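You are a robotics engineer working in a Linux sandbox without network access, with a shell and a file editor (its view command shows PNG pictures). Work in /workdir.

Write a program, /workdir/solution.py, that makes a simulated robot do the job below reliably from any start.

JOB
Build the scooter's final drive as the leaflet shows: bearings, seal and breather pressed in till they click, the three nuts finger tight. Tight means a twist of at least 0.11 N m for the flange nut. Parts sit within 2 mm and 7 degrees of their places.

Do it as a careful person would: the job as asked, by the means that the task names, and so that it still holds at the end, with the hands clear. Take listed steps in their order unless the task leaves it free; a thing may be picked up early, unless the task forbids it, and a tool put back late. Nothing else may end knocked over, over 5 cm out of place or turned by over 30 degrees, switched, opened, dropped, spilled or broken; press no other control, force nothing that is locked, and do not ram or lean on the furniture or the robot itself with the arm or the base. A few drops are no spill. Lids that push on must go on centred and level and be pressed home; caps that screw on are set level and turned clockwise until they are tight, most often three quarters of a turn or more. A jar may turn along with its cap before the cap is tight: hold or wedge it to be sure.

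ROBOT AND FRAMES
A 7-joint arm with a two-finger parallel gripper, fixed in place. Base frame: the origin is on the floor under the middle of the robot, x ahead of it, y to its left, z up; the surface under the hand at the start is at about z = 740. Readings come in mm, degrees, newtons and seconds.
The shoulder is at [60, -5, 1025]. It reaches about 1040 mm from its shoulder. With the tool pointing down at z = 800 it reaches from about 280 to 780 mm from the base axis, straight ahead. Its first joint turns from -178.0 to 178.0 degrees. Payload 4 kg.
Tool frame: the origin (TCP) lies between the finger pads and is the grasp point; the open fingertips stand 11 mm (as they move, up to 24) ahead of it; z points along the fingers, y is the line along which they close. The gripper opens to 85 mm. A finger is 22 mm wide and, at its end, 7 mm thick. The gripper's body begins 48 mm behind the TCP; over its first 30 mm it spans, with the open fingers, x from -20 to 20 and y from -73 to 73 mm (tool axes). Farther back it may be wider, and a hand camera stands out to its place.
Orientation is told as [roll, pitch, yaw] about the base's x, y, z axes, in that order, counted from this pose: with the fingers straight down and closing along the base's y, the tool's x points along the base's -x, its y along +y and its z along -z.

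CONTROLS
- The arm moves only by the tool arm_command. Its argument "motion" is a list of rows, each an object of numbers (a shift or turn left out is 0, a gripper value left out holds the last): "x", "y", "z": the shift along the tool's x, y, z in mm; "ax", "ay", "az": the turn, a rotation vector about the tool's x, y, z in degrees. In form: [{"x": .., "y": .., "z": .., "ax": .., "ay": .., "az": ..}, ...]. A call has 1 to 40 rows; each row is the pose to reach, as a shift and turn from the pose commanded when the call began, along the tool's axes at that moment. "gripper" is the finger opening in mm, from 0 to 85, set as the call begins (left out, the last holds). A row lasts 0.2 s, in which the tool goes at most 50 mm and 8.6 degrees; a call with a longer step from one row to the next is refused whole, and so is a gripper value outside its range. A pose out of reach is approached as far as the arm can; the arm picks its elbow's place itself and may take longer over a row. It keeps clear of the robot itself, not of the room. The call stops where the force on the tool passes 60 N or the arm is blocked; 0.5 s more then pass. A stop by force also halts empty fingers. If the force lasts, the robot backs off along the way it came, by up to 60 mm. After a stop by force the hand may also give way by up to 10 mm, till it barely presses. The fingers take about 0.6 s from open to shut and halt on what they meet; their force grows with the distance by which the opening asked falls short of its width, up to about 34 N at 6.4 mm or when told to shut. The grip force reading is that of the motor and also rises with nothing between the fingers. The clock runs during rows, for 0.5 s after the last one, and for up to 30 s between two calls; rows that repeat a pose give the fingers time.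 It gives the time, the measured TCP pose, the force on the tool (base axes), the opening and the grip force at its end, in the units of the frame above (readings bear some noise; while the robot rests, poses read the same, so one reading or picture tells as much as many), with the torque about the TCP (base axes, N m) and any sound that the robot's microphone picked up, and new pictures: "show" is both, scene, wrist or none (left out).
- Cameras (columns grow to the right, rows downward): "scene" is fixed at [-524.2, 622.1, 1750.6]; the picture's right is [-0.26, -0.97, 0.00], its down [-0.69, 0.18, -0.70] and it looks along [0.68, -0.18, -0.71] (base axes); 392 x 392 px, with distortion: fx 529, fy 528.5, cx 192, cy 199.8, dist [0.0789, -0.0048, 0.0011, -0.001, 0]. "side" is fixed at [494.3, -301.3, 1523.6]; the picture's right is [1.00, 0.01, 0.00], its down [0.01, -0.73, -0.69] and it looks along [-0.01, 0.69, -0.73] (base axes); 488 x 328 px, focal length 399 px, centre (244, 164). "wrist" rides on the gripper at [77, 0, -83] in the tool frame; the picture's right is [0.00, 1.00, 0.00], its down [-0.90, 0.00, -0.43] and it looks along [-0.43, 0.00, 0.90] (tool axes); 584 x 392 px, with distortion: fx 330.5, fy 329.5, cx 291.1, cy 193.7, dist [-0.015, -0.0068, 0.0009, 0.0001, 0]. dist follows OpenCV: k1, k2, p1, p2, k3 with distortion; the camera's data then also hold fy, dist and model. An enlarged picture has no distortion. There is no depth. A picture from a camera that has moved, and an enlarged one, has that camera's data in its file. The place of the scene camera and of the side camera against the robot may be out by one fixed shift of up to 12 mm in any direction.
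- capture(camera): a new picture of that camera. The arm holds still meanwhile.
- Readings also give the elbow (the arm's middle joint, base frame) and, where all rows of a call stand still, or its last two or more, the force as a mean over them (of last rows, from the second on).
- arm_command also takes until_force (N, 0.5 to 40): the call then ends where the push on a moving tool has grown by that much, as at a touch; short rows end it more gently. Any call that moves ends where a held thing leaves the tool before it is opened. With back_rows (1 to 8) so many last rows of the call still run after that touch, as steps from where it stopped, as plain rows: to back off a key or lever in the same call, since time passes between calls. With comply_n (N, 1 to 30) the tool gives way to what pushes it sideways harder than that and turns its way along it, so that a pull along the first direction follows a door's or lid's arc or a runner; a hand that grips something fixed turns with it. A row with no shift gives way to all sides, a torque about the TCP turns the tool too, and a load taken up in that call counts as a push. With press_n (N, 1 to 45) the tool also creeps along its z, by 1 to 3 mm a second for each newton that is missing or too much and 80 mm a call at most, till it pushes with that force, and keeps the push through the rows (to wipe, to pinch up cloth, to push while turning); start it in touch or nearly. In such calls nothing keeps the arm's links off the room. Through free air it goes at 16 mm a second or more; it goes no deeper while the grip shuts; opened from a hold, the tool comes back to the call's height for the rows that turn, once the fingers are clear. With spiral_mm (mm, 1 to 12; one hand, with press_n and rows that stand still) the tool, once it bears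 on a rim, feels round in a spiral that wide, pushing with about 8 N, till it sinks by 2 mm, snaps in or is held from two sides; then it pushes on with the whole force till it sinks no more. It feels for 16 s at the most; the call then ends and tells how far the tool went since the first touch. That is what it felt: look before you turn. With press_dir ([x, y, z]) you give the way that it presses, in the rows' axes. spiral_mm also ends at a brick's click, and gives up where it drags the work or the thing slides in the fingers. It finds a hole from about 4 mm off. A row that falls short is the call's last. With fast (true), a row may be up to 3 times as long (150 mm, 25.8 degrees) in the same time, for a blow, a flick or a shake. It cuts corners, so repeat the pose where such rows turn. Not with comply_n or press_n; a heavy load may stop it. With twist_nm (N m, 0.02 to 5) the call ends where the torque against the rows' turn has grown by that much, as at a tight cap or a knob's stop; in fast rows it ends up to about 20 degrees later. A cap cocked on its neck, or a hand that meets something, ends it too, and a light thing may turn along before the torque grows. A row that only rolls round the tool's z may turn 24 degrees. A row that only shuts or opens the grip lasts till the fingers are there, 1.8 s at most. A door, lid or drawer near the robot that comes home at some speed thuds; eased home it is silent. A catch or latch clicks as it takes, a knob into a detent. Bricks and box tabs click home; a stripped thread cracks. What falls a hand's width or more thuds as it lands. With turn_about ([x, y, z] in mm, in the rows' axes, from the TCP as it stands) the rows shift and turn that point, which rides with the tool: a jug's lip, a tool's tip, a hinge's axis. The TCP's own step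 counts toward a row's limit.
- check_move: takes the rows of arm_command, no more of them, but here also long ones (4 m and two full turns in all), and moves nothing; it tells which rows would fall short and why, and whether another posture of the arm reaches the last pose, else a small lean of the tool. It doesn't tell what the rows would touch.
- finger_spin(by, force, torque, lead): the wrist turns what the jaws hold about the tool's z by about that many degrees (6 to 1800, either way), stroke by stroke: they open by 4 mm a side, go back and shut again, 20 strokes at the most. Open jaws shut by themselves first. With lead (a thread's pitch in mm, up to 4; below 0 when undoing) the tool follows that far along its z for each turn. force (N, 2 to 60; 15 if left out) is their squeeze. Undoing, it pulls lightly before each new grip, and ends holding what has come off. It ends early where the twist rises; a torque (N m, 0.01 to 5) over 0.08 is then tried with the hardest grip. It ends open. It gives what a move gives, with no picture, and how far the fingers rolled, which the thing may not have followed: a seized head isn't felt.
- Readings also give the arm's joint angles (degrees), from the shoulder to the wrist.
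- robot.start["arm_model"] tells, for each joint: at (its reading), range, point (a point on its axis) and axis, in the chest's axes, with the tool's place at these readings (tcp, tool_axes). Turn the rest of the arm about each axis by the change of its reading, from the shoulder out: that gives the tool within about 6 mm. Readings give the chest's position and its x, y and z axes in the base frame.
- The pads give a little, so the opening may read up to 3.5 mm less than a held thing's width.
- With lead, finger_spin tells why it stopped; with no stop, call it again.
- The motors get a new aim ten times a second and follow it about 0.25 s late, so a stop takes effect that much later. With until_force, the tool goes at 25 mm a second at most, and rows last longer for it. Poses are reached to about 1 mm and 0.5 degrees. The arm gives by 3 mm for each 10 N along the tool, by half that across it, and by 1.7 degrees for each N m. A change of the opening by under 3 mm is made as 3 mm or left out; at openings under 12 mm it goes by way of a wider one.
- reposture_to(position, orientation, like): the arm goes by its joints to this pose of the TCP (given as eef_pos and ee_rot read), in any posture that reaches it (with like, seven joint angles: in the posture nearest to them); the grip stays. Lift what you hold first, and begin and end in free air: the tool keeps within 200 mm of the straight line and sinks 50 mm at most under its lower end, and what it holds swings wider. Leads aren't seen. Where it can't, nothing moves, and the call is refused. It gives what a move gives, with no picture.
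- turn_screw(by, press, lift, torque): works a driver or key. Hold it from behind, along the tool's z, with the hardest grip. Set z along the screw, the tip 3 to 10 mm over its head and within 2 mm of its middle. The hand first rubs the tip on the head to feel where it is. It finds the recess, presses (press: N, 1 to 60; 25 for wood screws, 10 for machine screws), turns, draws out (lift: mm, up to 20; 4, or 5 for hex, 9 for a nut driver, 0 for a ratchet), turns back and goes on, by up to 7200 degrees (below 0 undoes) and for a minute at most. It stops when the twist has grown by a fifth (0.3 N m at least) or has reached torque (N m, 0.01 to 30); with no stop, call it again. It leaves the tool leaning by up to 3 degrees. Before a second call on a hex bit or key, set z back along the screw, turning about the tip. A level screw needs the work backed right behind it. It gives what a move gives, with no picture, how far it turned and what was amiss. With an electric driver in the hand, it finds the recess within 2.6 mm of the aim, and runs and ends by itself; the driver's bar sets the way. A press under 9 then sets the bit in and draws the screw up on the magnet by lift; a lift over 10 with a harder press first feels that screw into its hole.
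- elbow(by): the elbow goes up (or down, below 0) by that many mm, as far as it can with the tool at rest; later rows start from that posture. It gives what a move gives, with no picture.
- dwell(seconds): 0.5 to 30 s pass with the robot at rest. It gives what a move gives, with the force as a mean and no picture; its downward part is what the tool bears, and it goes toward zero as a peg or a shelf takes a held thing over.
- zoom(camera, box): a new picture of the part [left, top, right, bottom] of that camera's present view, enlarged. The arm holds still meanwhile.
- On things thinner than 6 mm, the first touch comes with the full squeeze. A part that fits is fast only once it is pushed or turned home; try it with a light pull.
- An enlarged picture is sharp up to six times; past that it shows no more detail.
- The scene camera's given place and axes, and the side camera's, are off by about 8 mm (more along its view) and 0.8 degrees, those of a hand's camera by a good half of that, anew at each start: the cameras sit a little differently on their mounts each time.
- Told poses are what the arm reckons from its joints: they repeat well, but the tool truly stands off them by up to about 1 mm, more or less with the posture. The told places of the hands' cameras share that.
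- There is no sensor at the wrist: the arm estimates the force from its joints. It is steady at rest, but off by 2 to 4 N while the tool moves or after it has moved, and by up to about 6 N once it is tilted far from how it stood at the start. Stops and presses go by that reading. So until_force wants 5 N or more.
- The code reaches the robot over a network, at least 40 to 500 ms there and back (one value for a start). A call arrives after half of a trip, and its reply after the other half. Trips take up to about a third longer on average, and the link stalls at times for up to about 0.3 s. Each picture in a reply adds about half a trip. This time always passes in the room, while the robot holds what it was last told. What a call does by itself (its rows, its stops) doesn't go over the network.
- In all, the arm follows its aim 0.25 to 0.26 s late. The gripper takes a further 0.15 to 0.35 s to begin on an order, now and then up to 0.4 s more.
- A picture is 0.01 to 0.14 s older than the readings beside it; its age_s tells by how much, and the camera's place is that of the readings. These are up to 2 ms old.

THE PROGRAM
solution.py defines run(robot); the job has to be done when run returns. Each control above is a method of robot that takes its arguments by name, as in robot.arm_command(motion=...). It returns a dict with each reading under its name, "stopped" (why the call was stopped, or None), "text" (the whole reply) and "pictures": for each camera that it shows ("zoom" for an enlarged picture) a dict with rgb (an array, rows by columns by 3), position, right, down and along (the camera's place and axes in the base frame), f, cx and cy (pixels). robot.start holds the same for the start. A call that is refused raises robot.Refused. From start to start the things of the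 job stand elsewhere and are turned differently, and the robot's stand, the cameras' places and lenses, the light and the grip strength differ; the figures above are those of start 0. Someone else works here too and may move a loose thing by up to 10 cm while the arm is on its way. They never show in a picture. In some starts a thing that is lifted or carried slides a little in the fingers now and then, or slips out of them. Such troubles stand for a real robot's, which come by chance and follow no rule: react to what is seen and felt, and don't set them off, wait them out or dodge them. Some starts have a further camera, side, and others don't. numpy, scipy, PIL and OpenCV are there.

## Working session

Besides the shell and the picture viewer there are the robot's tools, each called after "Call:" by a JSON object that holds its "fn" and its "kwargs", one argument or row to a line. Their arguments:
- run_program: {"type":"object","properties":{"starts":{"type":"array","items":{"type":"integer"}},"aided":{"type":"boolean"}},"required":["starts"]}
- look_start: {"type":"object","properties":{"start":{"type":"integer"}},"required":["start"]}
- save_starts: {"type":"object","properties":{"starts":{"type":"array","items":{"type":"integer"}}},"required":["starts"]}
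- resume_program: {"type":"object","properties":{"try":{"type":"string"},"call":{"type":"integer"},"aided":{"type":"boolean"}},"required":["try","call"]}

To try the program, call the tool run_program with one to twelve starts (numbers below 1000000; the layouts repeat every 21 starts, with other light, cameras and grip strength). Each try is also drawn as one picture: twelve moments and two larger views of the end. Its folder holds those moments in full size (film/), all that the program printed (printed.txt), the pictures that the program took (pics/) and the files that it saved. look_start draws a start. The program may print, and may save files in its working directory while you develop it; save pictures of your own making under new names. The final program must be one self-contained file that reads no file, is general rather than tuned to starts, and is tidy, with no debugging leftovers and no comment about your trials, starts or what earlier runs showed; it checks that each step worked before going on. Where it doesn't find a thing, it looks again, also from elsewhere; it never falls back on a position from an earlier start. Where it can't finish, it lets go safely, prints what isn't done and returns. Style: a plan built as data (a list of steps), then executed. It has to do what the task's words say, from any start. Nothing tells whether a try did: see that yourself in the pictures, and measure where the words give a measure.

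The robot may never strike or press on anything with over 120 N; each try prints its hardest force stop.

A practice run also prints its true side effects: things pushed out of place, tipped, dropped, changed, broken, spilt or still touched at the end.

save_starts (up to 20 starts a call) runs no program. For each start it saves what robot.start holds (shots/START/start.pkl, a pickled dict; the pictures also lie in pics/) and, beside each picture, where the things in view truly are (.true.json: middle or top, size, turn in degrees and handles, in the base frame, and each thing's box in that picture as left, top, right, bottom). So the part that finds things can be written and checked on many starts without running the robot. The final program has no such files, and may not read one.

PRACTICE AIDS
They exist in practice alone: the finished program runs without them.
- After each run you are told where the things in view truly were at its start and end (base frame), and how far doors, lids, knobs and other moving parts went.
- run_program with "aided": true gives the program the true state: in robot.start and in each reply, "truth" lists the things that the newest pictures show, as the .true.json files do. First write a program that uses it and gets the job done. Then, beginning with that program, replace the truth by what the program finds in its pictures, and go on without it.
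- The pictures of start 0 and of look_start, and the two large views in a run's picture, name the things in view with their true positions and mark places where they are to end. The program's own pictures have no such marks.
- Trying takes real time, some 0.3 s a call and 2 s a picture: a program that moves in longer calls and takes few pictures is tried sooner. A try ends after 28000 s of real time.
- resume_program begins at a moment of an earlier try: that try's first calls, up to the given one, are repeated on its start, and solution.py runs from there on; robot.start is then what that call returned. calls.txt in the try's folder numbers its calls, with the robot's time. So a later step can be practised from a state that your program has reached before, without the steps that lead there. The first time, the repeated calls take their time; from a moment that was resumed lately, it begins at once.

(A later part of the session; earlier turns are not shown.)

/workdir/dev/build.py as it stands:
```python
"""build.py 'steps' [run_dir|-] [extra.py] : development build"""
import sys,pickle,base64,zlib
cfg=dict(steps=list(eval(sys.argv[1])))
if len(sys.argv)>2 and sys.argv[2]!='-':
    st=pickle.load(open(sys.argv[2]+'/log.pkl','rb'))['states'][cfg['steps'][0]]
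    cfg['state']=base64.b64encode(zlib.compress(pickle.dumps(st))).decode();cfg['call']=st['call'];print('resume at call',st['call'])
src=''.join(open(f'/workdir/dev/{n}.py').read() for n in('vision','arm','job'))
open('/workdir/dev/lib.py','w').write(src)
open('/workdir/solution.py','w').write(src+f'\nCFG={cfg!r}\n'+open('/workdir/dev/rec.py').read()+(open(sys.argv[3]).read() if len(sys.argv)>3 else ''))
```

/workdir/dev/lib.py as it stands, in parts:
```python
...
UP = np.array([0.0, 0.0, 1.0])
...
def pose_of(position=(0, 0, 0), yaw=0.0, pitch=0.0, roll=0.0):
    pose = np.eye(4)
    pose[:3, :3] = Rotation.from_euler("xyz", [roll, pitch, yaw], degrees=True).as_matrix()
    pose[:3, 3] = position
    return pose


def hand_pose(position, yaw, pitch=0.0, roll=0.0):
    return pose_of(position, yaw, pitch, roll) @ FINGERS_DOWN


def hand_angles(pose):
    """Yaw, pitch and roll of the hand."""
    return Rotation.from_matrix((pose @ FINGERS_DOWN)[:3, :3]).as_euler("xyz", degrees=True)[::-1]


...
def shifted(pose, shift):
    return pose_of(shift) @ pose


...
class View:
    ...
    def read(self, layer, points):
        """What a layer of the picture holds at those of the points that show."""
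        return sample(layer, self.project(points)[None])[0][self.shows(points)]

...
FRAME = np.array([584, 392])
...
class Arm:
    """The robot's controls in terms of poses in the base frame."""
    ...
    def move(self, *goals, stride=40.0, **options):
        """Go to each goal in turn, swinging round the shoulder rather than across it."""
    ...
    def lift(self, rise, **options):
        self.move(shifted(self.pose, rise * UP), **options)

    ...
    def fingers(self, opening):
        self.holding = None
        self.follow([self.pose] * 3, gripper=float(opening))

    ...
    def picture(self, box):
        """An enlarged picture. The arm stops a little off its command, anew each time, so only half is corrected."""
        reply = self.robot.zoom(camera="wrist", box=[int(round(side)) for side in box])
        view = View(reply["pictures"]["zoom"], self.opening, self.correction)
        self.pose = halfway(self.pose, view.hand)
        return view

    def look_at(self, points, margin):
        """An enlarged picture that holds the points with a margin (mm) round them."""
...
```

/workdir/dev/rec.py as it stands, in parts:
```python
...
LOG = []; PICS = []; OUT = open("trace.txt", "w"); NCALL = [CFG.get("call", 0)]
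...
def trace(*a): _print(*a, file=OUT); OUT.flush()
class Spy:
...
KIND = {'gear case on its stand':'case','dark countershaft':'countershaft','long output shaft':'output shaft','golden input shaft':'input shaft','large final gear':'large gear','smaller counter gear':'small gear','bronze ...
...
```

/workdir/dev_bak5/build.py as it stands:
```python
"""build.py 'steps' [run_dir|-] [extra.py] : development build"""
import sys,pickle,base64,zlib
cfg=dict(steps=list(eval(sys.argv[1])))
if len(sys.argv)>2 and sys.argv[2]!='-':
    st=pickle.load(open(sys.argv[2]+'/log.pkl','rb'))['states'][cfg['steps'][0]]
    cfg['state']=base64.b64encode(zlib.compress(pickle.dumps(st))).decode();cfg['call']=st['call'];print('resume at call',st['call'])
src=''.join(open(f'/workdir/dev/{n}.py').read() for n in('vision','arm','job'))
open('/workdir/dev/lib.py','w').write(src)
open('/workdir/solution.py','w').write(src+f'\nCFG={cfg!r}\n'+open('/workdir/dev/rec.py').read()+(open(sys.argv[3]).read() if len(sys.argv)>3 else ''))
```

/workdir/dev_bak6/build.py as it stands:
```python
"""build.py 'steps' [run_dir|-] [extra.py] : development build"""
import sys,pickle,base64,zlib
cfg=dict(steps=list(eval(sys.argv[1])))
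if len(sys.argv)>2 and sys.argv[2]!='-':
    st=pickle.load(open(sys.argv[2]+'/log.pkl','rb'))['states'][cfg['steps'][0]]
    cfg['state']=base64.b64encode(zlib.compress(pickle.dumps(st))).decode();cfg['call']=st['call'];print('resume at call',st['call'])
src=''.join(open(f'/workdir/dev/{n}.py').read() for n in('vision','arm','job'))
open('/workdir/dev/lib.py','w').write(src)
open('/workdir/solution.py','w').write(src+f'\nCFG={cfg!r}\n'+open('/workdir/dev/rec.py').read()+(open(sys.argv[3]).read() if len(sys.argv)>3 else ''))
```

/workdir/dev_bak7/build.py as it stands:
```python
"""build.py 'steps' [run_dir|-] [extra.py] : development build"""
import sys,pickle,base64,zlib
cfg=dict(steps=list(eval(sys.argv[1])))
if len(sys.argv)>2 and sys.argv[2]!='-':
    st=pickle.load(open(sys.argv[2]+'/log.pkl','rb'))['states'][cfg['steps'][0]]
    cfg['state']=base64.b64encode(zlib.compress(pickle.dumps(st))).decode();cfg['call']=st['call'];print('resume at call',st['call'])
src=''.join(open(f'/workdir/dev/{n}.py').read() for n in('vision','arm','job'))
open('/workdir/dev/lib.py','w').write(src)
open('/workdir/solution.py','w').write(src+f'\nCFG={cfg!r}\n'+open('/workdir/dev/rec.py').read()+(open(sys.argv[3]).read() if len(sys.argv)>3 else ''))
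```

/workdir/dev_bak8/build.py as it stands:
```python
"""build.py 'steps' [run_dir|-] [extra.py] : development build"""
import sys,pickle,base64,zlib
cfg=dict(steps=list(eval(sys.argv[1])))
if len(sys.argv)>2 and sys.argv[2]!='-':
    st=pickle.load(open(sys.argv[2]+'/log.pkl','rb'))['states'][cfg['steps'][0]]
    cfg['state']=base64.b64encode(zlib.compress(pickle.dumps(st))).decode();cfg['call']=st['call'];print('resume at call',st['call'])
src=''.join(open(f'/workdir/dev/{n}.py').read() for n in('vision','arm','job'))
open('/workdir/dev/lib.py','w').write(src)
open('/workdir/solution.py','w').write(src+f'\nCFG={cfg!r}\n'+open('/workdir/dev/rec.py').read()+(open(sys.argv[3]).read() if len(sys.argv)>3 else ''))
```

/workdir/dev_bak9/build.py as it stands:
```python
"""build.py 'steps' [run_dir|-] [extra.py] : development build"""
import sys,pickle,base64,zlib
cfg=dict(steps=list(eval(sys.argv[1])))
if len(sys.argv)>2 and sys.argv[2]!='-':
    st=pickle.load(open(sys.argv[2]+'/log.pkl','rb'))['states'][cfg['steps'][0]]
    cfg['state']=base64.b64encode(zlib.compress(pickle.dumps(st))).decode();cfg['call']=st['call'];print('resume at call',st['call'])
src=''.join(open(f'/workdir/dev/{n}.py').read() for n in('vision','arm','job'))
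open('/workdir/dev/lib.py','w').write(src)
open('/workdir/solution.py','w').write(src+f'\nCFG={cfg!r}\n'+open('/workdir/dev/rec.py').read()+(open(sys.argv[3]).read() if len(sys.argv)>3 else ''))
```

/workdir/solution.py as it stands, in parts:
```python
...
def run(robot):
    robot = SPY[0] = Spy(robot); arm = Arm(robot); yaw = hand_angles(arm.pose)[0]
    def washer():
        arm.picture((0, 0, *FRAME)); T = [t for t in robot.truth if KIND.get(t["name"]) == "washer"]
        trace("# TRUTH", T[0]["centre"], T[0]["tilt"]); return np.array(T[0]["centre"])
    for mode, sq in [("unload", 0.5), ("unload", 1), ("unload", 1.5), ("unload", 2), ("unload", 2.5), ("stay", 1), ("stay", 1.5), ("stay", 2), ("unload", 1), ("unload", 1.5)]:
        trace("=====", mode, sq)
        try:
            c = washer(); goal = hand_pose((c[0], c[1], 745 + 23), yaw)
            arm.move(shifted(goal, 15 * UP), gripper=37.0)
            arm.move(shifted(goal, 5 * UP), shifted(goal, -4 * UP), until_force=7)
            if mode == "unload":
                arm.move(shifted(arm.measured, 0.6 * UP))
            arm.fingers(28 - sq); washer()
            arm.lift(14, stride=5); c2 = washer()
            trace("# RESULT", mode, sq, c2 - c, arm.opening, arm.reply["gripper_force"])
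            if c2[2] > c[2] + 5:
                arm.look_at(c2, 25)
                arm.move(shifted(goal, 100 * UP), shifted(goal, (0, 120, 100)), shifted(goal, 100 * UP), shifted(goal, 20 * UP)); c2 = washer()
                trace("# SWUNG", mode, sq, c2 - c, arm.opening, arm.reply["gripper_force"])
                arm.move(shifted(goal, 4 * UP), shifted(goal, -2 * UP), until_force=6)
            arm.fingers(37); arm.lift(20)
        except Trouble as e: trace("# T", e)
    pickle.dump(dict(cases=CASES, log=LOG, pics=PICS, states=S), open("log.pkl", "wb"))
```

```bash
cd /workdir && cut -c1-200 runs/033_start84/trace.txt | grep -v "zoom pic" | grep -v TRUTH
```

```text
===== unload 0.5
2 2s arm 2 {'gripper': 37.0} t 490.0 [613.5, 112.3, 783.1] [-0.1, 0.1, -164.9] F [-0.3, -1.4, 0.9] w 36.3 0.0 e 1292  
3 3s arm 3 {'until_force': 7} t 491.6 [613.2, 112.6, 766.5] [0.0, 0.0, -164.9] F [0.2, -0.1, 6.9] w 36.3 0.0 e 1284  
4 4s arm 2 {} t 492.7 [613.2, 112.6, 766.7] [0.0, 0.0, -164.9] F [2.0, 0.2, 2.3] w 36.9 0.1 e 1284  
5 6s arm 3 {'gripper': 27.5} t 494.1 [613.6, 112.8, 767.2] [0.0, 0.1, -164.9] F [3.3, 0.0, 2.9] w 27.6 0.2 e 1284  
7 8s arm 4 {} t 495.6 [613.8, 112.8, 780.9] [-0.1, 0.1, -164.9] F [0.9, -0.4, -0.5] w 27.6 0.1 e 1290  
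# RESULT unload 0.5 [ 0. -1.  0.] 27.6 0.1
9 10s arm 3 {'gripper': 37.0} t 497.2 [613.8, 112.7, 780.8] [0.0, 0.1, -164.9] F [0.9, -0.4, -0.6] w 36.9 0.0 e 1290  
10 11s arm 2 {} t 498.2 [613.9, 112.7, 801.0] [-0.1, 0.1, -164.9] F [1.6, 0.2, 1.6] w 36.9 0.1 e 1301  
===== unload 1
12 12s arm 2 {'gripper': 37.0} t 499.3 [612.9, 111.2, 783.0] [0.0, 0.1, -164.9] F [-0.3, 1.0, 2.0] w 36.9 0.0 e 1292  
13 13s arm 3 {'until_force': 7} t 500.9 [612.6, 111.3, 766.6] [0.0, 0.0, -164.9] F [-2.0, 0.1, 5.7] w 36.9 0.0 e 1284  
14 15s arm 2 {} t 501.8 [612.6, 110.5, 766.7] [0.0, 0.0, -164.9] F [-1.0, 0.4, 1.2] w 36.3 0.1 e 1283  
15 16s arm 3 {'gripper': 27.0} t 503.4 [612.8, 110.8, 767.8] [-0.1, 0.1, -164.9] F [0.0, 1.0, 2.7] w 26.7 1.0 e 1283  
17 19s arm 4 {} t 505.0 [613.0, 110.3, 780.8] [0.0, 0.1, -164.9] F [-0.3, -2.1, 0.3] w 26.4 0.1 e 1291  
# RESULT unload 1 [ 0. -1.  0.] 26.4 0.1
19 21s arm 3 {'gripper': 37.0} t 506.8 [612.0, 110.1, 780.9] [0.0, 0.1, -164.9] F [0.2, -1.0, 0.7] w 36.3 0.0 e 1291  
20 22s arm 2 {} t 507.7 [612.3, 110.2, 801.1] [0.0, 0.1, -164.9] F [1.5, -0.4, -0.1] w 36.9 0.0 e 1302  
===== unload 1.5
22 23s arm 2 {'gripper': 37.0} t 508.9 [612.6, 111.1, 782.9] [-0.1, -0.2, -164.9] F [3.1, -0.3, 0.6] w 36.3 0.1 e 1290  
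23 25s arm 3 {'until_force': 7} t 510.5 [612.2, 111.3, 766.6] [-0.1, -0.2, -164.9] F [-1.2, -0.6, 2.9] w 36.9 0.0 e 1283  stopped in row 3: FORCE
24 26s arm 2 {} t 511.5 [612.2, 111.3, 766.6] [-0.1, -0.2, -164.9] F [-1.4, -0.8, 2.8] w 36.3 0.1 e 1283  
25 33s arm 3 {'gripper': 26.5} t 517.4 [612.3, 111.1, 767.8] [0.0, -0.2, -164.9] F [0.1, -1.5, 4.1] w 27.3 0.8 e 1283  
27 35s arm 4 {} t 519.0 [612.7, 111.4, 780.9] [-0.1, -0.2, -164.9] F [0.9, 1.2, 1.2] w 26.7 0.0 e 1290  
# RESULT unload 1.5 [0. 0. 0.] 26.7 0.0
29 37s arm 3 {'gripper': 37.0} t 520.8 [612.7, 111.4, 780.8] [-0.1, -0.2, -164.9] F [1.0, 1.2, 1.3] w 36.9 0.0 e 1290  
30 38s arm 2 {} t 521.7 [612.3, 111.2, 801.9] [-0.1, -0.2, -164.9] F [0.3, 0.1, 1.0] w 36.9 0.1 e 1301  
===== unload 2
32 40s arm 2 {'gripper': 37.0} t 522.9 [612.3, 110.6, 782.6] [-0.1, -0.2, -164.9] F [0.3, -0.7, 1.1] w 36.9 0.1 e 1292  
33 43s arm 3 {'until_force': 7} t 524.7 [612.1, 110.6, 766.7] [0.0, -0.2, -164.9] F [-0.6, 0.3, 2.9] w 36.9 0.0 e 1282  stopped in row 3: FORCE
34 45s arm 2 {} t 525.7 [612.2, 110.6, 766.7] [-0.1, -0.2, -164.9] F [-0.7, 0.6, 2.6] w 36.9 0.2 e 1282  
35 46s arm 3 {'gripper': 26.0} t 527.2 [612.7, 110.8, 768.1] [-0.1, -0.1, -164.9] F [-1.0, 0.3, 4.8] w 26.0 1.0 e 1283  
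37 49s arm 4 {} t 528.8 [612.2, 110.7, 781.1] [-0.1, -0.2, -164.9] F [-0.2, -1.3, -1.1] w 25.7 0.1 e 1291  
# RESULT unload 2 [0. 0. 0.] 25.7 0.1
39 51s arm 3 {'gripper': 37.0} t 530.6 [612.1, 110.6, 781.0] [-0.1, -0.2, -164.9] F [-0.3, -1.3, -1.0] w 36.9 0.0 e 1291  
40 51s arm 2 {} t 531.5 [612.5, 110.5, 800.8] [0.0, -0.2, -164.9] F [-0.2, -0.4, 0.8] w 36.9 0.0 e 1300  
===== unload 2.5
42 53s arm 2 {'gripper': 37.0} t 532.7 [612.9, 110.5, 782.2] [-0.1, -0.1, -164.9] F [-0.4, 1.0, 0.4] w 36.9 0.0 e 1291  
43 54s arm 3 {'until_force': 7} t 534.5 [612.4, 110.6, 766.6] [0.0, -0.1, -164.9] F [-0.3, 0.2, 1.9] w 36.9 0.1 e 1284  stopped in row 3: FORCE
44 56s arm 2 {} t 535.4 [612.4, 110.6, 766.7] [0.0, -0.1, -164.9] F [-0.4, 0.2, 1.4] w 36.9 0.0 e 1284  
45 58s arm 3 {'gripper': 25.5} t 537.0 [612.7, 110.6, 768.3] [-0.1, 0.0, -165.0] F [-0.1, 1.1, 3.3] w 26.0 0.5 e 1284  
47 60s arm 4 {} t 538.6 [612.6, 110.4, 781.0] [0.0, 0.0, -165.0] F [0.6, 0.6, 1.4] w 25.7 0.1 e 1291  
# RESULT unload 2.5 [1. 0. 0.] 25.7 0.1
49 62s arm 3 {'gripper': 37.0} t 540.4 [612.6, 110.4, 781.0] [0.0, 0.0, -165.0] F [0.6, 0.5, 1.4] w 36.9 0.0 e 1291  
50 62s arm 2 {} t 541.3 [612.1, 110.2, 800.9] [0.0, 0.0, -165.0] F [0.8, -0.4, 0.3] w 36.9 0.1 e 1301  
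===== stay 1
52 64s arm 2 {'gripper': 37.0} t 542.5 [614.3, 110.9, 782.5] [0.0, -0.1, -164.9] F [0.9, 0.6, 0.6] w 36.9 0.1 e 1291  
53 66s arm 3 {'until_force': 7} t 544.2 [613.1, 110.3, 766.5] [0.0, -0.1, -165.0] F [-0.3, -0.9, 2.2] w 36.9 0.0 e 1283  stopped in row 3: FORCE
54 67s arm 3 {'gripper': 27.0} t 545.8 [613.5, 110.6, 767.6] [-0.1, 0.0, -165.0] F [0.8, -1.0, 4.0] w 27.3 1.7 e 1284  
56 70s arm 4 {} t 547.4 [614.1, 110.2, 780.3] [0.0, 0.0, -165.0] F [0.4, -0.3, 0.4] w 26.7 0.0 e 1290  
# RESULT stay 1 [ 0. -1.  0.] 26.7 0.0
58 72s arm 3 {'gripper': 37.0} t 549.1 [614.1, 110.2, 780.3] [0.0, 0.0, -165.0] F [0.4, -0.3, 0.2] w 36.9 0.0 e 1290  
59 73s arm 2 {} t 550.1 [613.3, 109.8, 800.9] [0.0, 0.0, -165.0] F [1.2, 0.4, 1.2] w 36.9 0.0 e 1301  
===== stay 1.5
61 74s arm 2 {'gripper': 37.0} t 551.3 [614.4, 109.3, 782.1] [0.0, -0.1, -165.0] F [0.3, -1.7, 0.5] w 36.9 0.1 e 1291  
62 76s arm 3 {'until_force': 7} t 553.0 [614.6, 109.5, 766.4] [0.0, -0.1, -165.0] F [-0.4, 0.0, 2.6] w 36.9 0.0 e 1283  stopped in row 3: FORCE
63 78s arm 3 {'gripper': 26.5} t 554.6 [614.8, 109.0, 767.7] [0.1, 0.0, -165.0] F [0.7, -1.9, 4.5] w 27.3 1.0 e 1283  
65 81s arm 4 {} t 556.2 [615.3, 109.6, 780.5] [0.0, 0.0, -165.0] F [0.3, -0.4, 0.0] w 26.7 0.1 e 1290  
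# RESULT stay 1.5 [ 0. -1.  0.] 26.7 0.1
67 83s arm 3 {'gripper': 37.0} t 558.0 [615.3, 109.5, 780.4] [0.0, 0.0, -165.0] F [0.4, -0.3, 0.0] w 36.9 0.1 e 1290  
68 83s arm 2 {} t 558.9 [614.7, 109.5, 800.4] [0.0, 0.0, -165.0] F [0.7, -0.7, 1.0] w 36.9 0.1 e 1300  
===== stay 2
70 85s arm 2 {'gripper': 37.0} t 560.1 [613.7, 109.4, 782.6] [0.0, 0.0, -165.0] F [0.3, -0.8, 1.3] w 36.9 0.1 e 1292  
71 86s arm 3 {'until_force': 7} t 561.6 [613.7, 109.4, 766.3] [0.0, 0.0, -165.0] F [-1.3, 0.5, 4.8] w 36.9 0.0 e 1283  
72 89s arm 3 {'gripper': 26.0} t 564.1 [615.3, 110.3, 768.5] [0.2, 0.4, -165.0] F [0.3, 1.2, 0.4] w 26.0 0.1 e 1284  stopped in row 3: the held thing left the tool; the commanded pose is now the measu
74 91s arm 4 {} t 565.7 [615.7, 109.2, 781.7] [0.1, 0.4, -165.0] F [0.7, 1.2, 2.3] w 26.0 0.2 e 1292  
# RESULT stay 2 [0. 0. 0.] 26.0 0.2
76 93s arm 3 {'gripper': 37.0} t 567.5 [615.7, 109.2, 781.6] [0.1, 0.4, -165.0] F [0.8, 1.3, 2.1] w 37.2 0.2 e 1292  
77 94s arm 2 {} t 568.5 [615.6, 109.7, 802.4] [0.1, 0.4, -165.0] F [-0.2, -0.3, 2.2] w 37.2 0.1 e 1302  
===== unload 1
79 96s arm 2 {'gripper': 37.0} t 569.6 [613.5, 108.6, 782.8] [0.1, -0.1, -165.0] F [0.3, 0.7, 0.5] w 37.2 0.0 e 1291  
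80 98s arm 3 {'until_force': 7} t 571.3 [613.7, 108.2, 766.6] [0.0, -0.1, -165.0] F [-0.2, 0.8, 1.9] w 37.2 0.7 e 1284  stopped in row 3: FORCE
81 99s arm 2 {} t 572.3 [613.7, 108.2, 766.6] [0.0, -0.1, -165.0] F [-0.3, 0.6, 1.6] w 37.2 0.1 e 1284  
82 102s arm 3 {'gripper': 27.0} t 573.9 [613.7, 108.7, 767.4] [0.0, 0.0, -165.0] F [1.7, 2.0, 2.0] w 27.3 0.4 e 1284  
84 105s arm 4 {} t 575.4 [614.3, 108.6, 781.1] [0.0, -0.1, -165.0] F [-0.2, 0.6, 0.5] w 27.3 0.1 e 1290  
# RESULT unload 1 [ 0. -1.  0.] 27.3 0.1
86 108s arm 3 {'gripper': 37.0} t 577.2 [614.3, 108.5, 781.1] [0.0, -0.1, -165.0] F [-0.2, 0.5, 0.4] w 37.2 0.1 e 1291  
87 109s arm 2 {} t 578.2 [613.5, 108.5, 801.0] [0.0, -0.1, -165.0] F [0.6, -1.0, 1.2] w 37.2 0.1 e 1301  
===== unload 1.5
89 111s arm 2 {'gripper': 37.0} t 579.4 [614.0, 107.0, 782.3] [0.1, -0.1, -165.0] F [0.1, -0.5, 1.3] w 37.2 0.1 e 1292  
90 113s arm 3 {'until_force': 7} t 581.0 [613.6, 107.3, 766.2] [0.0, 0.0, -165.0] F [-1.4, -0.6, 7.0] w 37.2 0.6 e 1284  
91 114s arm 2 {} t 581.9 [613.6, 107.3, 766.4] [0.0, -0.1, -165.0] F [0.9, -0.2, 2.0] w 37.2 0.9 e 1284  
92 116s arm 3 {'gripper': 26.5} t 583.5 [613.8, 107.8, 767.9] [0.0, 0.0, -165.0] F [-0.1, 0.5, 3.4] w 26.7 0.9 e 1283  
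94 119s arm 4 {} t 585.1 [613.5, 107.1, 780.1] [0.0, 0.0, -165.0] F [0.5, 0.0, 0.8] w 26.4 0.0 e 1291  
# RESULT unload 1.5 [ 0. -1.  0.] 26.4 0.0
96 121s arm 3 {'gripper': 37.0} t 586.9 [613.4, 107.0, 780.0] [0.0, 0.0, -165.0] F [0.5, 0.0, 1.0] w 37.2 0.0 e 1291  
97 123s arm 2 {} t 587.8 [613.6, 107.0, 800.7] [0.0, 0.0, -165.0] F [0.2, 0.3, 1.3] w 37.2 0.0 e 1300  
```

```bash
cd /workdir && cat > dev/x8.py <<'EOF'

# ---- experiment: ways to grip a washer that lies flat on the mat
def run(robot):
    robot = SPY[0] = Spy(robot); arm = Arm(robot); yaw = hand_angles(arm.pose)[0]
    def washer():
        arm.picture((0, 0, *FRAME)); T = [t for t in robot.truth if KIND.get(t["name"]) == "washer"]
        trace("# TRUTH", T[0]["centre"], T[0]["tilt"]); return np.array(T[0]["centre"])
    for lean, sq, press in [(20, 2, 0), (20, 4, 0), (40, 2, 0), (40, 4, 0), (40, 4, 15), (0, 2, 15), (0, 4, 15), (0, 4, 30), (0, 7, 30)]:
        trace("=====", lean, sq, press)
        try:
            c = washer(); goal = hand_pose((c[0], c[1], 744), yaw, lean) @ pose_of((11 if lean else 0, 0, -23))
            arm.move(shifted(goal, 25 * UP), gripper=35.0)
            arm.move(shifted(goal, 5 * UP), shifted(goal, -4 * UP), until_force=7)
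            if press: arm.move(shifted(arm.measured, -0.3 * press * UP))
            arm.fingers(28 - sq); arm.look_at(c, 25)
            arm.lift(14 + 0.3 * press, stride=5); c2 = washer()
            trace("# RESULT", c2 - c, arm.opening, arm.reply["gripper_force"])
            if c2[2] > c[2] + 5:
                arm.look_at(c2, 25)
                arm.move(shifted(goal, 100 * UP), shifted(goal, (0, 120, 100)), shifted(goal, 100 * UP), shifted(goal, 20 * UP)); c2 = washer()
                trace("# SWUNG", c2 - c, arm.opening, arm.reply["gripper_force"])
                arm.move(shifted(goal, 4 * UP), shifted(goal, -2 * UP), until_force=6)
            arm.fingers(37); arm.lift(20)
        except Trouble as e: trace("# T", e)
    pickle.dump(dict(cases=CASES, log=LOG, pics=PICS, states=S), open("log.pkl", "wb"))
EOF
python3 dev/build.py "range(0,19)" - dev/x8.py && md5sum dev/lib.py; grep -h -A30 "=== step 9 washer" runs/030_start65/trace.txt | cut -c1-190 | grep -v zoom | head -24
```

```text
08c898f84c08d43e023435679c09296a  dev/lib.py
=== step 9 washer from call 205
206 654s arm 14 {} t 346.0 [581.1, 41.9, 874.5] [-0.2, -0.1, -175.3] F [-0.4, -0.5, -0.2] w 28.7 0.0 e 1355  
   fit washer [74] [620.06  90.78 751.92] d [ 0.07  0.16 -0.  ] yaw -0.0 tilt 0.0 q 0.99
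   fit washer [74] [618.51  92.29 745.02] d [-0.48  0.17  0.  ] yaw -0.1 tilt 0.0 q 0.97
   fit washer [74] [617.7   92.84 740.82] d [-0.28 -0.28  0.  ] yaw -0.1 tilt 0.0 q 0.77
208 657s arm 6 {'gripper': 37.0} t 348.2 [620.2, 90.3, 791.7] [0.1, -0.2, -165.1] F [-0.7, -1.1, 1.0] w 36.8 0.1 e 1296  
   fit washer [75] [620.54  91.   751.92] d [-0.02 -0.29 -0.  ] yaw 0.0 tilt 0.0 q 0.99
   fit washer [74, 75] [620.46  90.99 751.92] d [-0.08 -0.01 -0.  ] yaw 0.1 tilt 0.0 q 0.99
   fit washer [74, 75] [616.47  89.45 745.02] d [ 0.09 -0.37  0.  ] yaw 0.1 tilt 0.0 q 0.76
   fit washer [74, 75] [614.29  89.2  740.82] d [ 0.43  0.09 -0.  ] yaw 0.1 tilt 0.0 q 0.55
   fit washer [75] [620.53  90.99 751.92] d [ 0.07  0.01 -0.  ] yaw 0.1 tilt 0.0 q 0.99
210 659s arm 3 {'until_force': 7} t 350.2 [620.7, 90.5, 770.4] [0.1, -0.2, -165.0] F [-1.5, -1.1, 1.8] w 36.8 0.1 e 1285  
   fit washer [76] [620.58  91.08 751.92] d [ 0.05  0.09 -0.  ] yaw 0.1 tilt 0.0 q 0.99
212 662s arm 3 {'gripper': 24.0} t 352.1 [620.7, 90.5, 770.4] [0.1, -0.1, -165.1] F [-1.4, -1.0, 1.9] w 28.1 14.5 e 1285  
213 664s arm 4 {} t 353.4 [620.8, 90.6, 784.0] [0.1, -0.2, -165.1] F [-2.7, -0.6, 0.4] w 28.1 14.8 e 1292  
214 667s arm 15 {} t 357.3 [390.1, 433.7, 874.6] [0.3, 0.0, -104.8] F [-0.2, -0.1, -2.8] w 28.1 14.2 e 1342  
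   fit washer [77] [391.   433.99 856.61] d [ 0.12 -0.04 -0.32] yaw 60.3 tilt 0.2 q 0.76
   fit washer [77] [390.98 433.99 856.6 ] d [ 0.1  -0.04  0.07] yaw 48.3 tilt 0.2 q 0.77
   fit case [77] [390.48 436.55 740.82] d [ 0.27 -0.01 -0.  ] yaw 120.2 tilt 0.0 q 0.79
216 671s arm 4 {} t 359.2 [391.2, 434.0, 831.2] [0.3, 0.0, -104.9] F [-0.7, -1.4, -1.7] w 28.1 14.5 e 1326  
   fit washer [78] [391.27 434.26 813.64] d [-0.04  0.01  0.11] yaw 60.3 tilt 0.2 q 0.74
   fit washer [78] [390.91 434.36 813.41] d [-0.01  0.   -0.13] yaw 62.2 tilt 0.2 q 0.80
   fit case [78] [390.15 436.23 740.82] d [0.17 0.18 0.  ] yaw 120.2 tilt 0.0 q 0.85
218 676s arm 3 {'until_force': 10.0} t 361.1 [391.0, 434.0, 818.3] [0.0, -0.1, -105.2] F [-0.7, -1.4, 0.1] w 28.1 14.7 e 1320  
```

Call:
{"fn": "resume_program", "kwargs": {
  "try": "031_start84",
  "call": 278,
  "aided": true
}}

```text
start 84: the program ran to its end; ended at 585 s after 90 calls; force stops 0; side effects: none; picture: runs/034_start84/film.png
truly, at the start (base frame, mm): gear case on its stand middle [498.0, 455.0, 783.0], turned -42.0 degrees; dark countershaft middle [605.0, 301.0, 770.0], turned -45.0 degrees; long output shaft middle [654.0, 251.0, 785.0], turned -45.0 degrees; golden input shaft middle [668.0, 210.0, 769.0], turned -150.0 degrees; large final gear middle [542.0, 219.0, 754.0], turned -45.0 degrees; smaller counter gear middle [587.0, 100.0, 752.0], turned 132.0 degrees; bronze collar middle [801.0, 238.0, 748.0], turned -134.0 degrees; countershaft washer middle [753.0, 152.0, 752.0], turned -45.0 degrees; case dowel middle [705.0, 104.0, 755.0], turned -45.0 degrees; case dowel middle [663.0, 62.0, 755.0], turned -45.0 degrees; green case gasket middle [177.0, 551.0, 752.0], turned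 -52.0 degrees; gear case cover middle [293.0, 641.0, 774.0], turned -52.0 degrees; ball bearing middle [653.0, 349.0, 749.0], turned -45.0 degrees; ball bearing middle [681.0, 301.0, 749.0], turned 168.0 degrees; ball bearing middle [752.0, 250.0, 749.0], turned -45.0 degrees; flange nut middle [239.0, 772.0, 750.0], turned -52.0 degrees
truly, at the end (base frame, mm): gear case on its stand middle [498.0, 455.0, 783.0], turned -42.0 degrees; dark countershaft middle [497.0, 456.0, 783.0], turned -27.0 degrees; long output shaft middle [529.0, 427.0, 798.0], turned -28.0 degrees; golden input shaft middle [467.0, 484.0, 783.0], turned -72.0 degrees; large final gear middle [529.0, 427.0, 781.0], turned -42.0 degrees; smaller counter gear middle [496.0, 457.0, 790.0], turned 118.0 degrees; bronze collar middle [529.0, 426.0, 795.0], turned -98.0 degrees; countershaft washer middle [617.0, 108.0, 745.0], turned -40.0 degrees; case dowel middle [705.0, 104.0, 755.0], turned -45.0 degrees; case dowel middle [663.0, 61.0, 755.0], turned -45.0 degrees; green case gasket middle [177.0, 551.0, 752.0], turned -52.0 degrees; gear case cover middle [293.0, 641.0, 774.0], turned -52.0 degrees; ball bearing middle [467.0, 483.0, 763.0], turned 29.0 degrees; flange nut middle [239.0, 772.0, 750.0], turned -52.0 degrees; flange nut middle [196.0, 738.0, 750.0], turned -52.0 degrees; flange nut middle [153.0, 704.0, 750.0], turned -52.0 degrees
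```

```bash
cd /workdir && cut -c1-200 runs/034_start84/trace.txt | grep -v "zoom pic" | grep -v TRUTH
```

```text
===== 20 2 0
2 2s arm 4 {'gripper': 35.0} t 490.4 [615.7, 113.1, 794.3] [-0.1, 19.9, -165.0] F [1.2, -1.5, 0.6] w 36.3 0.0 e 1339  
3 4s arm 3 {'until_force': 7} t 492.5 [615.8, 113.0, 769.1] [0.0, 19.8, -165.0] F [-0.1, -1.8, 4.3] w 33.5 0.4 e 1324  stopped in row 3: FORCE
4 7s arm 3 {'gripper': 26.0} t 494.5 [616.4, 115.1, 771.5] [0.0, 20.0, -164.9] F [-2.0, 1.1, 5.5] w 23.9 2.7 e 1325  
6 10s arm 4 {} t 495.3 [615.2, 113.2, 771.1] [0.1, 19.8, -164.9] F [-0.1, 0.0, 1.7] w 25.7 0.0 e 1325  stopped in row 1: the held thing left the tool; the commanded pose is now the measured one
# RESULT [ 1. -1.  0.] 25.7 0.0
8 12s arm 3 {'gripper': 37.0} t 497.1 [615.2, 113.3, 771.1] [0.0, 19.9, -164.9] F [0.2, -0.5, 2.4] w 36.3 0.1 e 1325  
9 13s arm 2 {} t 498.0 [615.0, 113.7, 791.7] [0.0, 20.0, -164.9] F [0.0, -1.6, 0.5] w 36.9 0.0 e 1337  
===== 20 4 0
11 15s arm 2 {'gripper': 35.0} t 499.2 [615.8, 112.2, 794.3] [0.0, 19.9, -164.9] F [0.4, -0.1, 1.4] w 36.9 0.1 e 1339  
12 17s arm 3 {'until_force': 7} t 501.2 [615.9, 112.2, 769.3] [0.0, 20.0, -165.0] F [-0.7, -0.1, 4.9] w 32.5 0.6 e 1324  stopped in row 3: FORCE
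13 18s arm 3 {'gripper': 24.0} t 502.6 [616.2, 112.9, 771.3] [0.0, 20.1, -164.9] F [-0.9, 0.0, 8.5] w 22.3 0.4 e 1325  
15 21s arm 4 {} t 504.1 [616.0, 112.6, 782.5] [0.0, 20.0, -165.0] F [-0.5, -0.1, 1.8] w 22.3 0.1 e 1332  
# RESULT [0. 0. 0.] 22.3 0.1
17 23s arm 3 {'gripper': 37.0} t 505.9 [616.0, 112.6, 782.4] [0.0, 20.0, -165.0] F [-0.6, 0.0, 1.9] w 37.5 0.0 e 1331  
18 24s arm 2 {} t 506.9 [616.1, 112.6, 802.8] [0.0, 20.0, -165.0] F [-0.4, 0.4, 0.8] w 37.5 0.1 e 1342  
===== 40 2 0
20 26s arm 4 {'gripper': 35.0} t 508.6 [607.3, 109.3, 793.5] [0.2, 40.0, -164.9] F [1.6, -1.0, 3.3] w 34.4 0.1 e 1334  
21 28s arm 3 {'until_force': 7} t 510.6 [606.9, 109.3, 768.4] [0.2, 40.0, -164.9] F [-0.9, -1.9, 4.9] w 34.4 0.7 e 1315  stopped in row 3: FORCE
22 31s arm 3 {'gripper': 26.0} t 512.4 [608.1, 108.9, 770.4] [0.1, 40.2, -165.0] F [0.6, -1.0, 5.8] w 24.8 1.4 e 1315  
24 33s arm 4 {} t 513.6 [608.1, 109.2, 781.0] [0.1, 39.9, -164.9] F [-0.2, -1.4, 3.8] w 27.3 0.1 e 1326  stopped in row 3: the held thing left the tool; the commanded pose is now the measured one
# RESULT [-1.  0.  0.] 27.3 0.1
26 35s arm 3 {'gripper': 37.0} t 515.4 [607.9, 109.4, 781.4] [0.1, 40.0, -164.9] F [0.2, -1.5, 3.6] w 37.2 0.0 e 1326  
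27 36s arm 2 {} t 516.4 [608.3, 109.5, 801.3] [0.1, 39.9, -164.9] F [-0.2, -0.7, 3.9] w 37.2 0.2 e 1341  
===== 40 4 0
29 38s arm 2 {'gripper': 35.0} t 518.0 [606.1, 109.2, 793.9] [0.1, 40.0, -164.9] F [0.7, -0.6, 4.0] w 34.4 0.0 e 1336  
30 40s arm 3 {'until_force': 7} t 520.1 [606.0, 109.5, 768.4] [0.0, 40.0, -164.9] F [0.1, -1.6, 4.8] w 34.4 0.1 e 1315  stopped in row 3: FORCE
31 42s arm 3 {'gripper': 24.0} t 521.9 [606.3, 110.4, 770.1] [0.0, 40.1, -164.9] F [0.0, -0.8, 5.3] w 23.9 1.6 e 1316  
33 45s arm 4 {} t 523.0 [606.1, 109.4, 781.2] [0.0, 40.0, -165.0] F [0.8, -2.1, 3.0] w 23.2 0.0 e 1326  stopped in row 3: the held thing left the tool; the commanded pose is now the measured one
# RESULT [ 1. -2.  0.] 23.2 0.0
35 47s arm 3 {'gripper': 37.0} t 524.6 [606.0, 109.5, 781.3] [-0.1, 40.0, -165.0] F [0.8, -2.0, 2.9] w 37.2 0.1 e 1326  
36 48s arm 2 {} t 525.5 [605.9, 109.6, 801.2] [-0.1, 40.0, -165.0] F [1.6, -1.2, 3.4] w 37.2 0.0 e 1342  
===== 40 4 15
38 49s arm 2 {'gripper': 35.0} t 527.2 [607.7, 107.6, 793.9] [-0.1, 40.0, -165.0] F [0.1, -1.3, 4.8] w 34.4 0.0 e 1335  
39 51s arm 3 {'until_force': 7} t 529.1 [607.2, 107.1, 768.3] [0.0, 40.2, -165.0] F [-0.9, -1.9, 10.4] w 34.4 0.0 e 1314  
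40 52s arm 2 {} t 530.1 [607.0, 107.0, 768.2] [0.0, 40.6, -164.9] F [0.0, -1.2, 11.5] w 34.4 0.0 e 1312  
41 55s arm 3 {'gripper': 24.0} t 532.0 [606.7, 107.1, 768.8] [0.0, 40.4, -164.9] F [-2.1, -1.0, 12.4] w 26.7 11.6 e 1314  
43 58s arm 5 {} t 533.8 [606.5, 106.4, 782.2] [-0.1, 40.1, -165.0] F [0.0, -1.4, 2.8] w 26.7 10.8 e 1327  
# RESULT [ 0. -2. 13.] 26.7 10.8
46 63s arm 14 {} t 537.5 [607.0, 108.0, 787.8] [0.0, 40.0, -165.0] F [1.8, -2.1, 3.6] w 26.7 11.0 e 1331  
# SWUNG [ 0.  0. 19.] 26.7 11.0
48 66s arm 3 {'until_force': 6} t 539.5 [607.1, 107.8, 768.9] [0.0, 40.3, -165.0] F [-0.3, -1.3, 6.8] w 26.7 10.5 e 1314  stopped in row 3: FORCE
49 67s arm 3 {'gripper': 37.0} t 540.9 [607.0, 107.8, 768.8] [0.0, 40.3, -165.0] F [-0.2, -1.3, 5.9] w 36.9 0.2 e 1314  
50 68s arm 2 {} t 541.9 [607.7, 108.2, 788.6] [0.0, 40.3, -165.0] F [-0.5, -1.3, 1.9] w 36.9 0.2 e 1330  
===== 0 2 15
52 70s arm 7 {'gripper': 35.0} t 544.2 [614.7, 109.4, 792.2] [-0.2, 0.0, -164.9] F [0.3, 0.1, -0.4] w 36.9 0.1 e 1297  
53 72s arm 3 {'until_force': 7} t 546.3 [614.9, 109.4, 767.0] [0.0, 0.1, -164.9] F [1.1, -0.7, 2.0] w 33.5 0.0 e 1284  stopped in row 3: FORCE
54 73s arm 2 {} t 547.3 [614.9, 109.5, 766.8] [0.0, 0.1, -164.9] F [-1.8, -1.2, 9.1] w 34.1 0.4 e 1284  
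55 75s arm 3 {'gripper': 26.0} t 549.1 [616.4, 110.9, 769.1] [-0.1, 0.3, -164.8] F [0.7, -0.8, 1.7] w 26.0 0.0 e 1284  stopped in row 3: the held thing left the tool; the commanded pose is now the mea
57 78s arm 5 {} t 550.9 [616.8, 111.2, 787.6] [-0.1, 0.3, -164.8] F [0.4, 0.2, -0.1] w 26.4 0.1 e 1294  
# RESULT [0. 0. 0.] 26.4 0.1
59 80s arm 3 {'gripper': 37.0} t 552.7 [616.8, 111.1, 787.5] [-0.1, 0.3, -164.8] F [0.4, 0.2, -0.1] w 37.2 0.2 e 1294  
60 81s arm 2 {} t 553.6 [616.6, 111.2, 808.2] [-0.2, 0.4, -164.8] F [0.2, -0.5, 0.3] w 37.2 0.1 e 1304  
===== 0 4 15
62 83s arm 2 {'gripper': 35.0} t 554.8 [614.9, 109.4, 791.5] [-0.2, -0.1, -164.8] F [1.7, 0.3, 1.3] w 34.4 0.1 e 1296  
63 85s arm 3 {'until_force': 7} t 556.8 [614.9, 109.3, 766.8] [-0.1, -0.1, -164.8] F [-1.1, 1.5, 2.2] w 34.4 0.0 e 1282  stopped in row 3: FORCE
64 87s arm 2 {} t 557.8 [614.8, 109.3, 766.6] [-0.1, -0.1, -164.8] F [-4.0, 0.9, 9.5] w 34.4 0.5 e 1282  
65 89s arm 3 {'gripper': 24.0} t 559.5 [616.8, 109.8, 768.9] [0.0, 0.1, -164.8] F [-1.7, 0.7, 10.6] w 23.6 3.2 e 1284  
67 92s arm 5 {} t 560.8 [616.8, 109.7, 769.3] [0.0, 0.0, -164.8] F [-0.8, -0.4, 0.0] w 24.5 0.1 e 1284  stopped in row 1: the held thing left the tool; the commanded pose is now the measured one
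# RESULT [ 1. -1.  0.] 24.5 0.1
69 95s arm 3 {'gripper': 37.0} t 562.6 [616.9, 109.8, 769.4] [0.0, 0.0, -164.8] F [-0.6, -0.3, 0.2] w 37.5 0.1 e 1284  
70 96s arm 2 {} t 563.6 [616.9, 110.1, 789.2] [-0.1, 0.0, -164.8] F [0.3, -0.4, 0.0] w 37.5 0.1 e 1294  
===== 0 4 30
72 98s arm 2 {'gripper': 35.0} t 565.3 [616.2, 108.8, 792.0] [-0.1, 0.0, -164.8] F [2.2, -0.4, 0.9] w 34.4 0.1 e 1296  
73 101s arm 3 {'until_force': 7} t 567.3 [615.9, 108.5, 766.9] [0.0, 0.0, -164.8] F [-1.2, -1.6, 2.3] w 34.4 0.1 e 1283  stopped in row 3: FORCE
74 103s arm 2 {} t 568.3 [615.9, 108.4, 766.6] [-0.1, 0.0, -164.8] F [-6.5, -3.0, 16.3] w 34.7 1.2 e 1283  
75 107s arm 3 {'gripper': 24.0} t 570.0 [616.7, 108.9, 767.2] [0.0, 0.1, -164.8] F [-5.4, -3.0, 17.8] w 26.7 12.4 e 1283  
77 111s arm 6 {} t 571.6 [616.3, 108.3, 778.0] [0.0, 0.1, -164.8] F [0.7, 0.4, 0.4] w 22.3 0.0 e 1289  stopped in row 5: the held thing left the tool; the commanded pose is now the measured one
# RESULT [ 1. -1.  0.] 22.3 0.0
79 113s arm 3 {'gripper': 37.0} t 573.3 [616.2, 108.3, 778.4] [0.0, 0.0, -164.8] F [1.1, 0.7, 0.7] w 37.5 0.0 e 1289  
80 114s arm 2 {} t 574.3 [616.0, 108.8, 798.1] [-0.1, 0.0, -164.8] F [1.4, 0.5, 1.4] w 37.5 0.0 e 1299  
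===== 0 7 30
82 115s arm 2 {'gripper': 35.0} t 576.0 [616.9, 107.5, 792.3] [0.0, 0.0, -164.8] F [-0.4, 0.5, 0.9] w 34.4 0.1 e 1296  
83 117s arm 3 {'until_force': 7} t 578.0 [616.7, 107.3, 766.7] [0.0, 0.0, -164.8] F [0.2, -0.5, 2.6] w 34.4 0.1 e 1283  stopped in row 3: FORCE
84 118s arm 2 {} t 579.0 [616.7, 107.2, 766.3] [0.0, 0.1, -164.8] F [-5.0, -1.8, 16.8] w 34.7 1.5 e 1283  
85 121s arm 3 {'gripper': 21.0} t 580.9 [619.3, 108.0, 768.8] [-0.1, 0.4, -164.6] F [-2.0, -0.5, 16.9] w 21.1 1.1 e 1283  
87 124s arm 6 {} t 582.3 [617.4, 107.9, 775.2] [-0.1, 0.0, -164.7] F [-1.0, 1.1, 0.3] w 20.8 0.0 e 1286  stopped in row 4: the held thing left the tool; the commanded pose is now the measured one
# RESULT [0. 0. 0.] 20.8 0.0
89 126s arm 3 {'gripper': 37.0} t 583.9 [617.4, 107.9, 775.1] [-0.1, 0.0, -164.7] F [-0.6, 1.2, 0.1] w 36.9 0.1 e 1286  
90 127s arm 2 {} t 584.8 [616.8, 108.3, 794.9] [-0.1, 0.0, -164.7] F [-0.2, 0.6, 0.2] w 36.9 0.0 e 1297  
```

```bash
cd /workdir && python3 - <<'EOF'
s=open('dev/x8.py').read()
s=s.replace("[(20, 2, 0), (20, 4, 0), (40, 2, 0), (40, 4, 0), (40, 4, 15), (0, 2, 15), (0, 4, 15), (0, 4, 30), (0, 7, 30)]","[(40, 4, 15), (40, 4, 25), (40, 4, 35), (40, 3, 25), (30, 4, 25), (20, 4, 25), (30, 3, 35), (0, 3, 40)] * 2")
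s=s.replace("gripper=35.0","gripper=37.0")
open('dev/x8.py','w').write(s)
EOF
python3 dev/build.py "range(0,19)" - dev/x8.py
```

```text
(no output)
```

Call:
{"fn": "resume_program", "kwargs": {
  "try": "031_start84",
  "call": 278,
  "aided": true
}}

```text
start 84: the program ran to its end; ended at 692 s after 176 calls; force stops 0; side effects: none; picture: runs/035_start84/film.png
truly, at the start (base frame, mm): gear case on its stand middle [498.0, 455.0, 783.0], turned -42.0 degrees; dark countershaft middle [605.0, 301.0, 770.0], turned -45.0 degrees; long output shaft middle [654.0, 251.0, 785.0], turned -45.0 degrees; golden input shaft middle [668.0, 210.0, 769.0], turned -150.0 degrees; large final gear middle [542.0, 219.0, 754.0], turned -45.0 degrees; smaller counter gear middle [587.0, 100.0, 752.0], turned 132.0 degrees; bronze collar middle [801.0, 238.0, 748.0], turned -134.0 degrees; countershaft washer middle [753.0, 152.0, 752.0], turned -45.0 degrees; case dowel middle [705.0, 104.0, 755.0], turned -45.0 degrees; case dowel middle [663.0, 62.0, 755.0], turned -45.0 degrees; green case gasket middle [177.0, 551.0, 752.0], turned -52.0 degrees; gear case cover middle [293.0, 641.0, 774.0], turned -52.0 degrees; ball bearing middle [653.0, 349.0, 749.0], turned -45.0 degrees; ball bearing middle [681.0, 301.0, 749.0], turned 168.0 degrees; ball bearing middle [752.0, 250.0, 749.0], turned -45.0 degrees; flange nut middle [239.0, 772.0, 750.0], turned -52.0 degrees
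truly, at the end (base frame, mm): gear case on its stand middle [498.0, 455.0, 783.0], turned -42.0 degrees; dark countershaft middle [497.0, 456.0, 783.0], turned -27.0 degrees; long output shaft middle [529.0, 427.0, 798.0], turned -28.0 degrees; golden input shaft middle [467.0, 484.0, 783.0], turned -72.0 degrees; large final gear middle [529.0, 427.0, 781.0], turned -42.0 degrees; smaller counter gear middle [496.0, 457.0, 790.0], turned 118.0 degrees; countershaft washer middle [604.0, 136.0, 745.0], turned 55.0 degrees; case dowel middle [705.0, 104.0, 755.0], turned -45.0 degrees; case dowel middle [663.0, 62.0, 755.0], turned -45.0 degrees; green case gasket middle [177.0, 551.0, 752.0], turned -52.0 degrees; gear case cover middle [293.0, 641.0, 774.0], turned -52.0 degrees; ball bearing middle [467.0, 483.0, 763.0], turned 29.0 degrees; flange nut middle [239.0, 772.0, 750.0], turned -52.0 degrees; flange nut middle [196.0, 738.0, 750.0], turned -52.0 degrees; flange nut middle [153.0, 704.0, 750.0], turned -52.0 degrees; oil seal middle [109.0, 670.0, 748.0], turned -52.0 degrees
```

```bash
cd /workdir && cut -c1-170 runs/035_start84/trace.txt | grep -E "=====|RESULT|SWUNG|# T |'gripper': 2"
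```

```text
===== 40 4 15
5 7s arm 3 {'gripper': 24.0} t 496.0 [607.8, 111.6, 770.3] [-0.1, 41.0, -164.8] F [0.6, -0.7, 4.2] w 23.9 0.1 e 1314  stopped in row 2: the held thing left the tool; the 
# RESULT [0. 0. 0.] 23.9 0.0
===== 40 4 25
15 20s arm 3 {'gripper': 24.0} t 506.5 [606.1, 110.1, 768.9] [0.3, 40.4, -164.8] F [-3.9, -3.8, 18.8] w 26.0 7.0 e 1314  
# RESULT [ 2. -1.  0.] 33.2 0.1
===== 40 4 35
25 33s arm 3 {'gripper': 24.0} t 517.0 [607.6, 110.1, 768.4] [-0.1, 40.8, -164.8] F [-7.8, -0.2, 23.5] w 26.7 10.1 e 1312  
# RESULT [0. 1. 0.] 33.2 0.1
===== 40 3 25
35 46s arm 3 {'gripper': 25.0} t 528.5 [608.1, 110.3, 768.5] [0.0, 40.8, -165.0] F [-5.5, -3.6, 18.1] w 26.7 5.8 e 1313  
# RESULT [ 1. -1.  0.] 15.2 0.0
===== 30 4 25
45 60s arm 3 {'gripper': 24.0} t 539.8 [613.8, 111.3, 769.5] [0.0, 30.7, -164.7] F [-4.0, -0.1, 16.4] w 26.4 6.4 e 1328  
# RESULT [1. 0. 0.] 23.6 0.0
===== 20 4 25
55 73s arm 3 {'gripper': 24.0} t 551.0 [619.2, 112.9, 770.3] [0.0, 20.5, -164.8] F [-4.0, -2.1, 16.0] w 26.0 6.2 e 1324  
# RESULT [1. 0. 0.] 23.2 0.1
===== 30 3 35
65 87s arm 3 {'gripper': 25.0} t 562.1 [616.3, 110.8, 769.4] [0.0, 30.9, -165.1] F [-6.4, -2.3, 20.9] w 26.7 6.0 e 1326  
# RESULT [ 0. -1.  0.] 24.5 0.1
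===== 0 3 40
75 102s arm 3 {'gripper': 25.0} t 574.0 [619.5, 110.5, 767.2] [0.0, 0.3, -165.2] F [-2.8, -1.2, 22.0] w 26.7 6.8 e 1281  
# RESULT [ 1. -1.  0.] 34.7 0.2
===== 40 4 15
85 115s arm 3 {'gripper': 24.0} t 585.5 [612.7, 109.3, 768.6] [0.0, 40.4, -164.7] F [-4.1, -0.1, 12.3] w 27.6 13.3 e 1313  
# RESULT [-1.  0. 13.] 27.6 12.6
# SWUNG [-2. -1. 20.] 27.6 12.7
===== 40 4 25
99 138s arm 3 {'gripper': 24.0} t 602.1 [611.3, 105.6, 768.5] [0.0, 40.1, -165.0] F [-3.3, -4.5, 16.3] w 26.7 12.8 e 1313  
# RESULT [ 0. -1.  0.] 33.5 0.1
===== 40 4 35
109 151s arm 3 {'gripper': 24.0} t 612.4 [611.6, 106.7, 768.5] [0.0, 40.5, -164.7] F [-7.4, -2.1, 22.9] w 26.7 13.6 e 1313  
# RESULT [0. 0. 0.] 32.5 1.6
===== 40 3 25
119 165s arm 3 {'gripper': 25.0} t 622.9 [610.8, 107.4, 768.2] [0.0, 40.9, -164.7] F [-7.2, -1.2, 19.0] w 27.3 4.4 e 1311  
# RESULT [ 2.  0. 13.] 27.3 5.6
# SWUNG [ 0. -1. 19.] 27.3 5.6
===== 30 4 25
133 186s arm 3 {'gripper': 24.0} t 639.4 [616.2, 107.9, 769.4] [0.0, 30.3, -164.8] F [-2.6, -3.7, 14.9] w 26.7 10.5 e 1327  
# RESULT [-1. -1. 12.] 26.7 10.6
# SWUNG [ 0.  0. 20.] 26.4 10.1
===== 20 4 25
147 210s arm 3 {'gripper': 24.0} t 657.0 [621.8, 108.9, 769.5] [0.1, 20.4, -165.0] F [-3.1, -1.9, 15.0] w 27.3 10.4 e 1322  
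# RESULT [ 0.  0. 13.] 27.3 10.3
# SWUNG [-16.  26.   0.] 22.0 0.1
===== 30 3 35
161 233s arm 3 {'gripper': 25.0} t 676.0 [601.3, 135.9, 769.4] [0.0, 30.6, -164.9] F [-5.5, -2.1, 20.7] w 26.7 3.4 e 1330  
# RESULT [ 0. -1.  0.] 15.2 0.2
===== 0 3 40
171 250s arm 3 {'gripper': 25.0} t 687.4 [604.3, 136.0, 767.1] [0.0, 0.1, -165.1] F [-7.3, -1.0, 24.0] w 27.3 11.3 e 1287  
# RESULT [1. 0. 0.] 22.0 0.0
```

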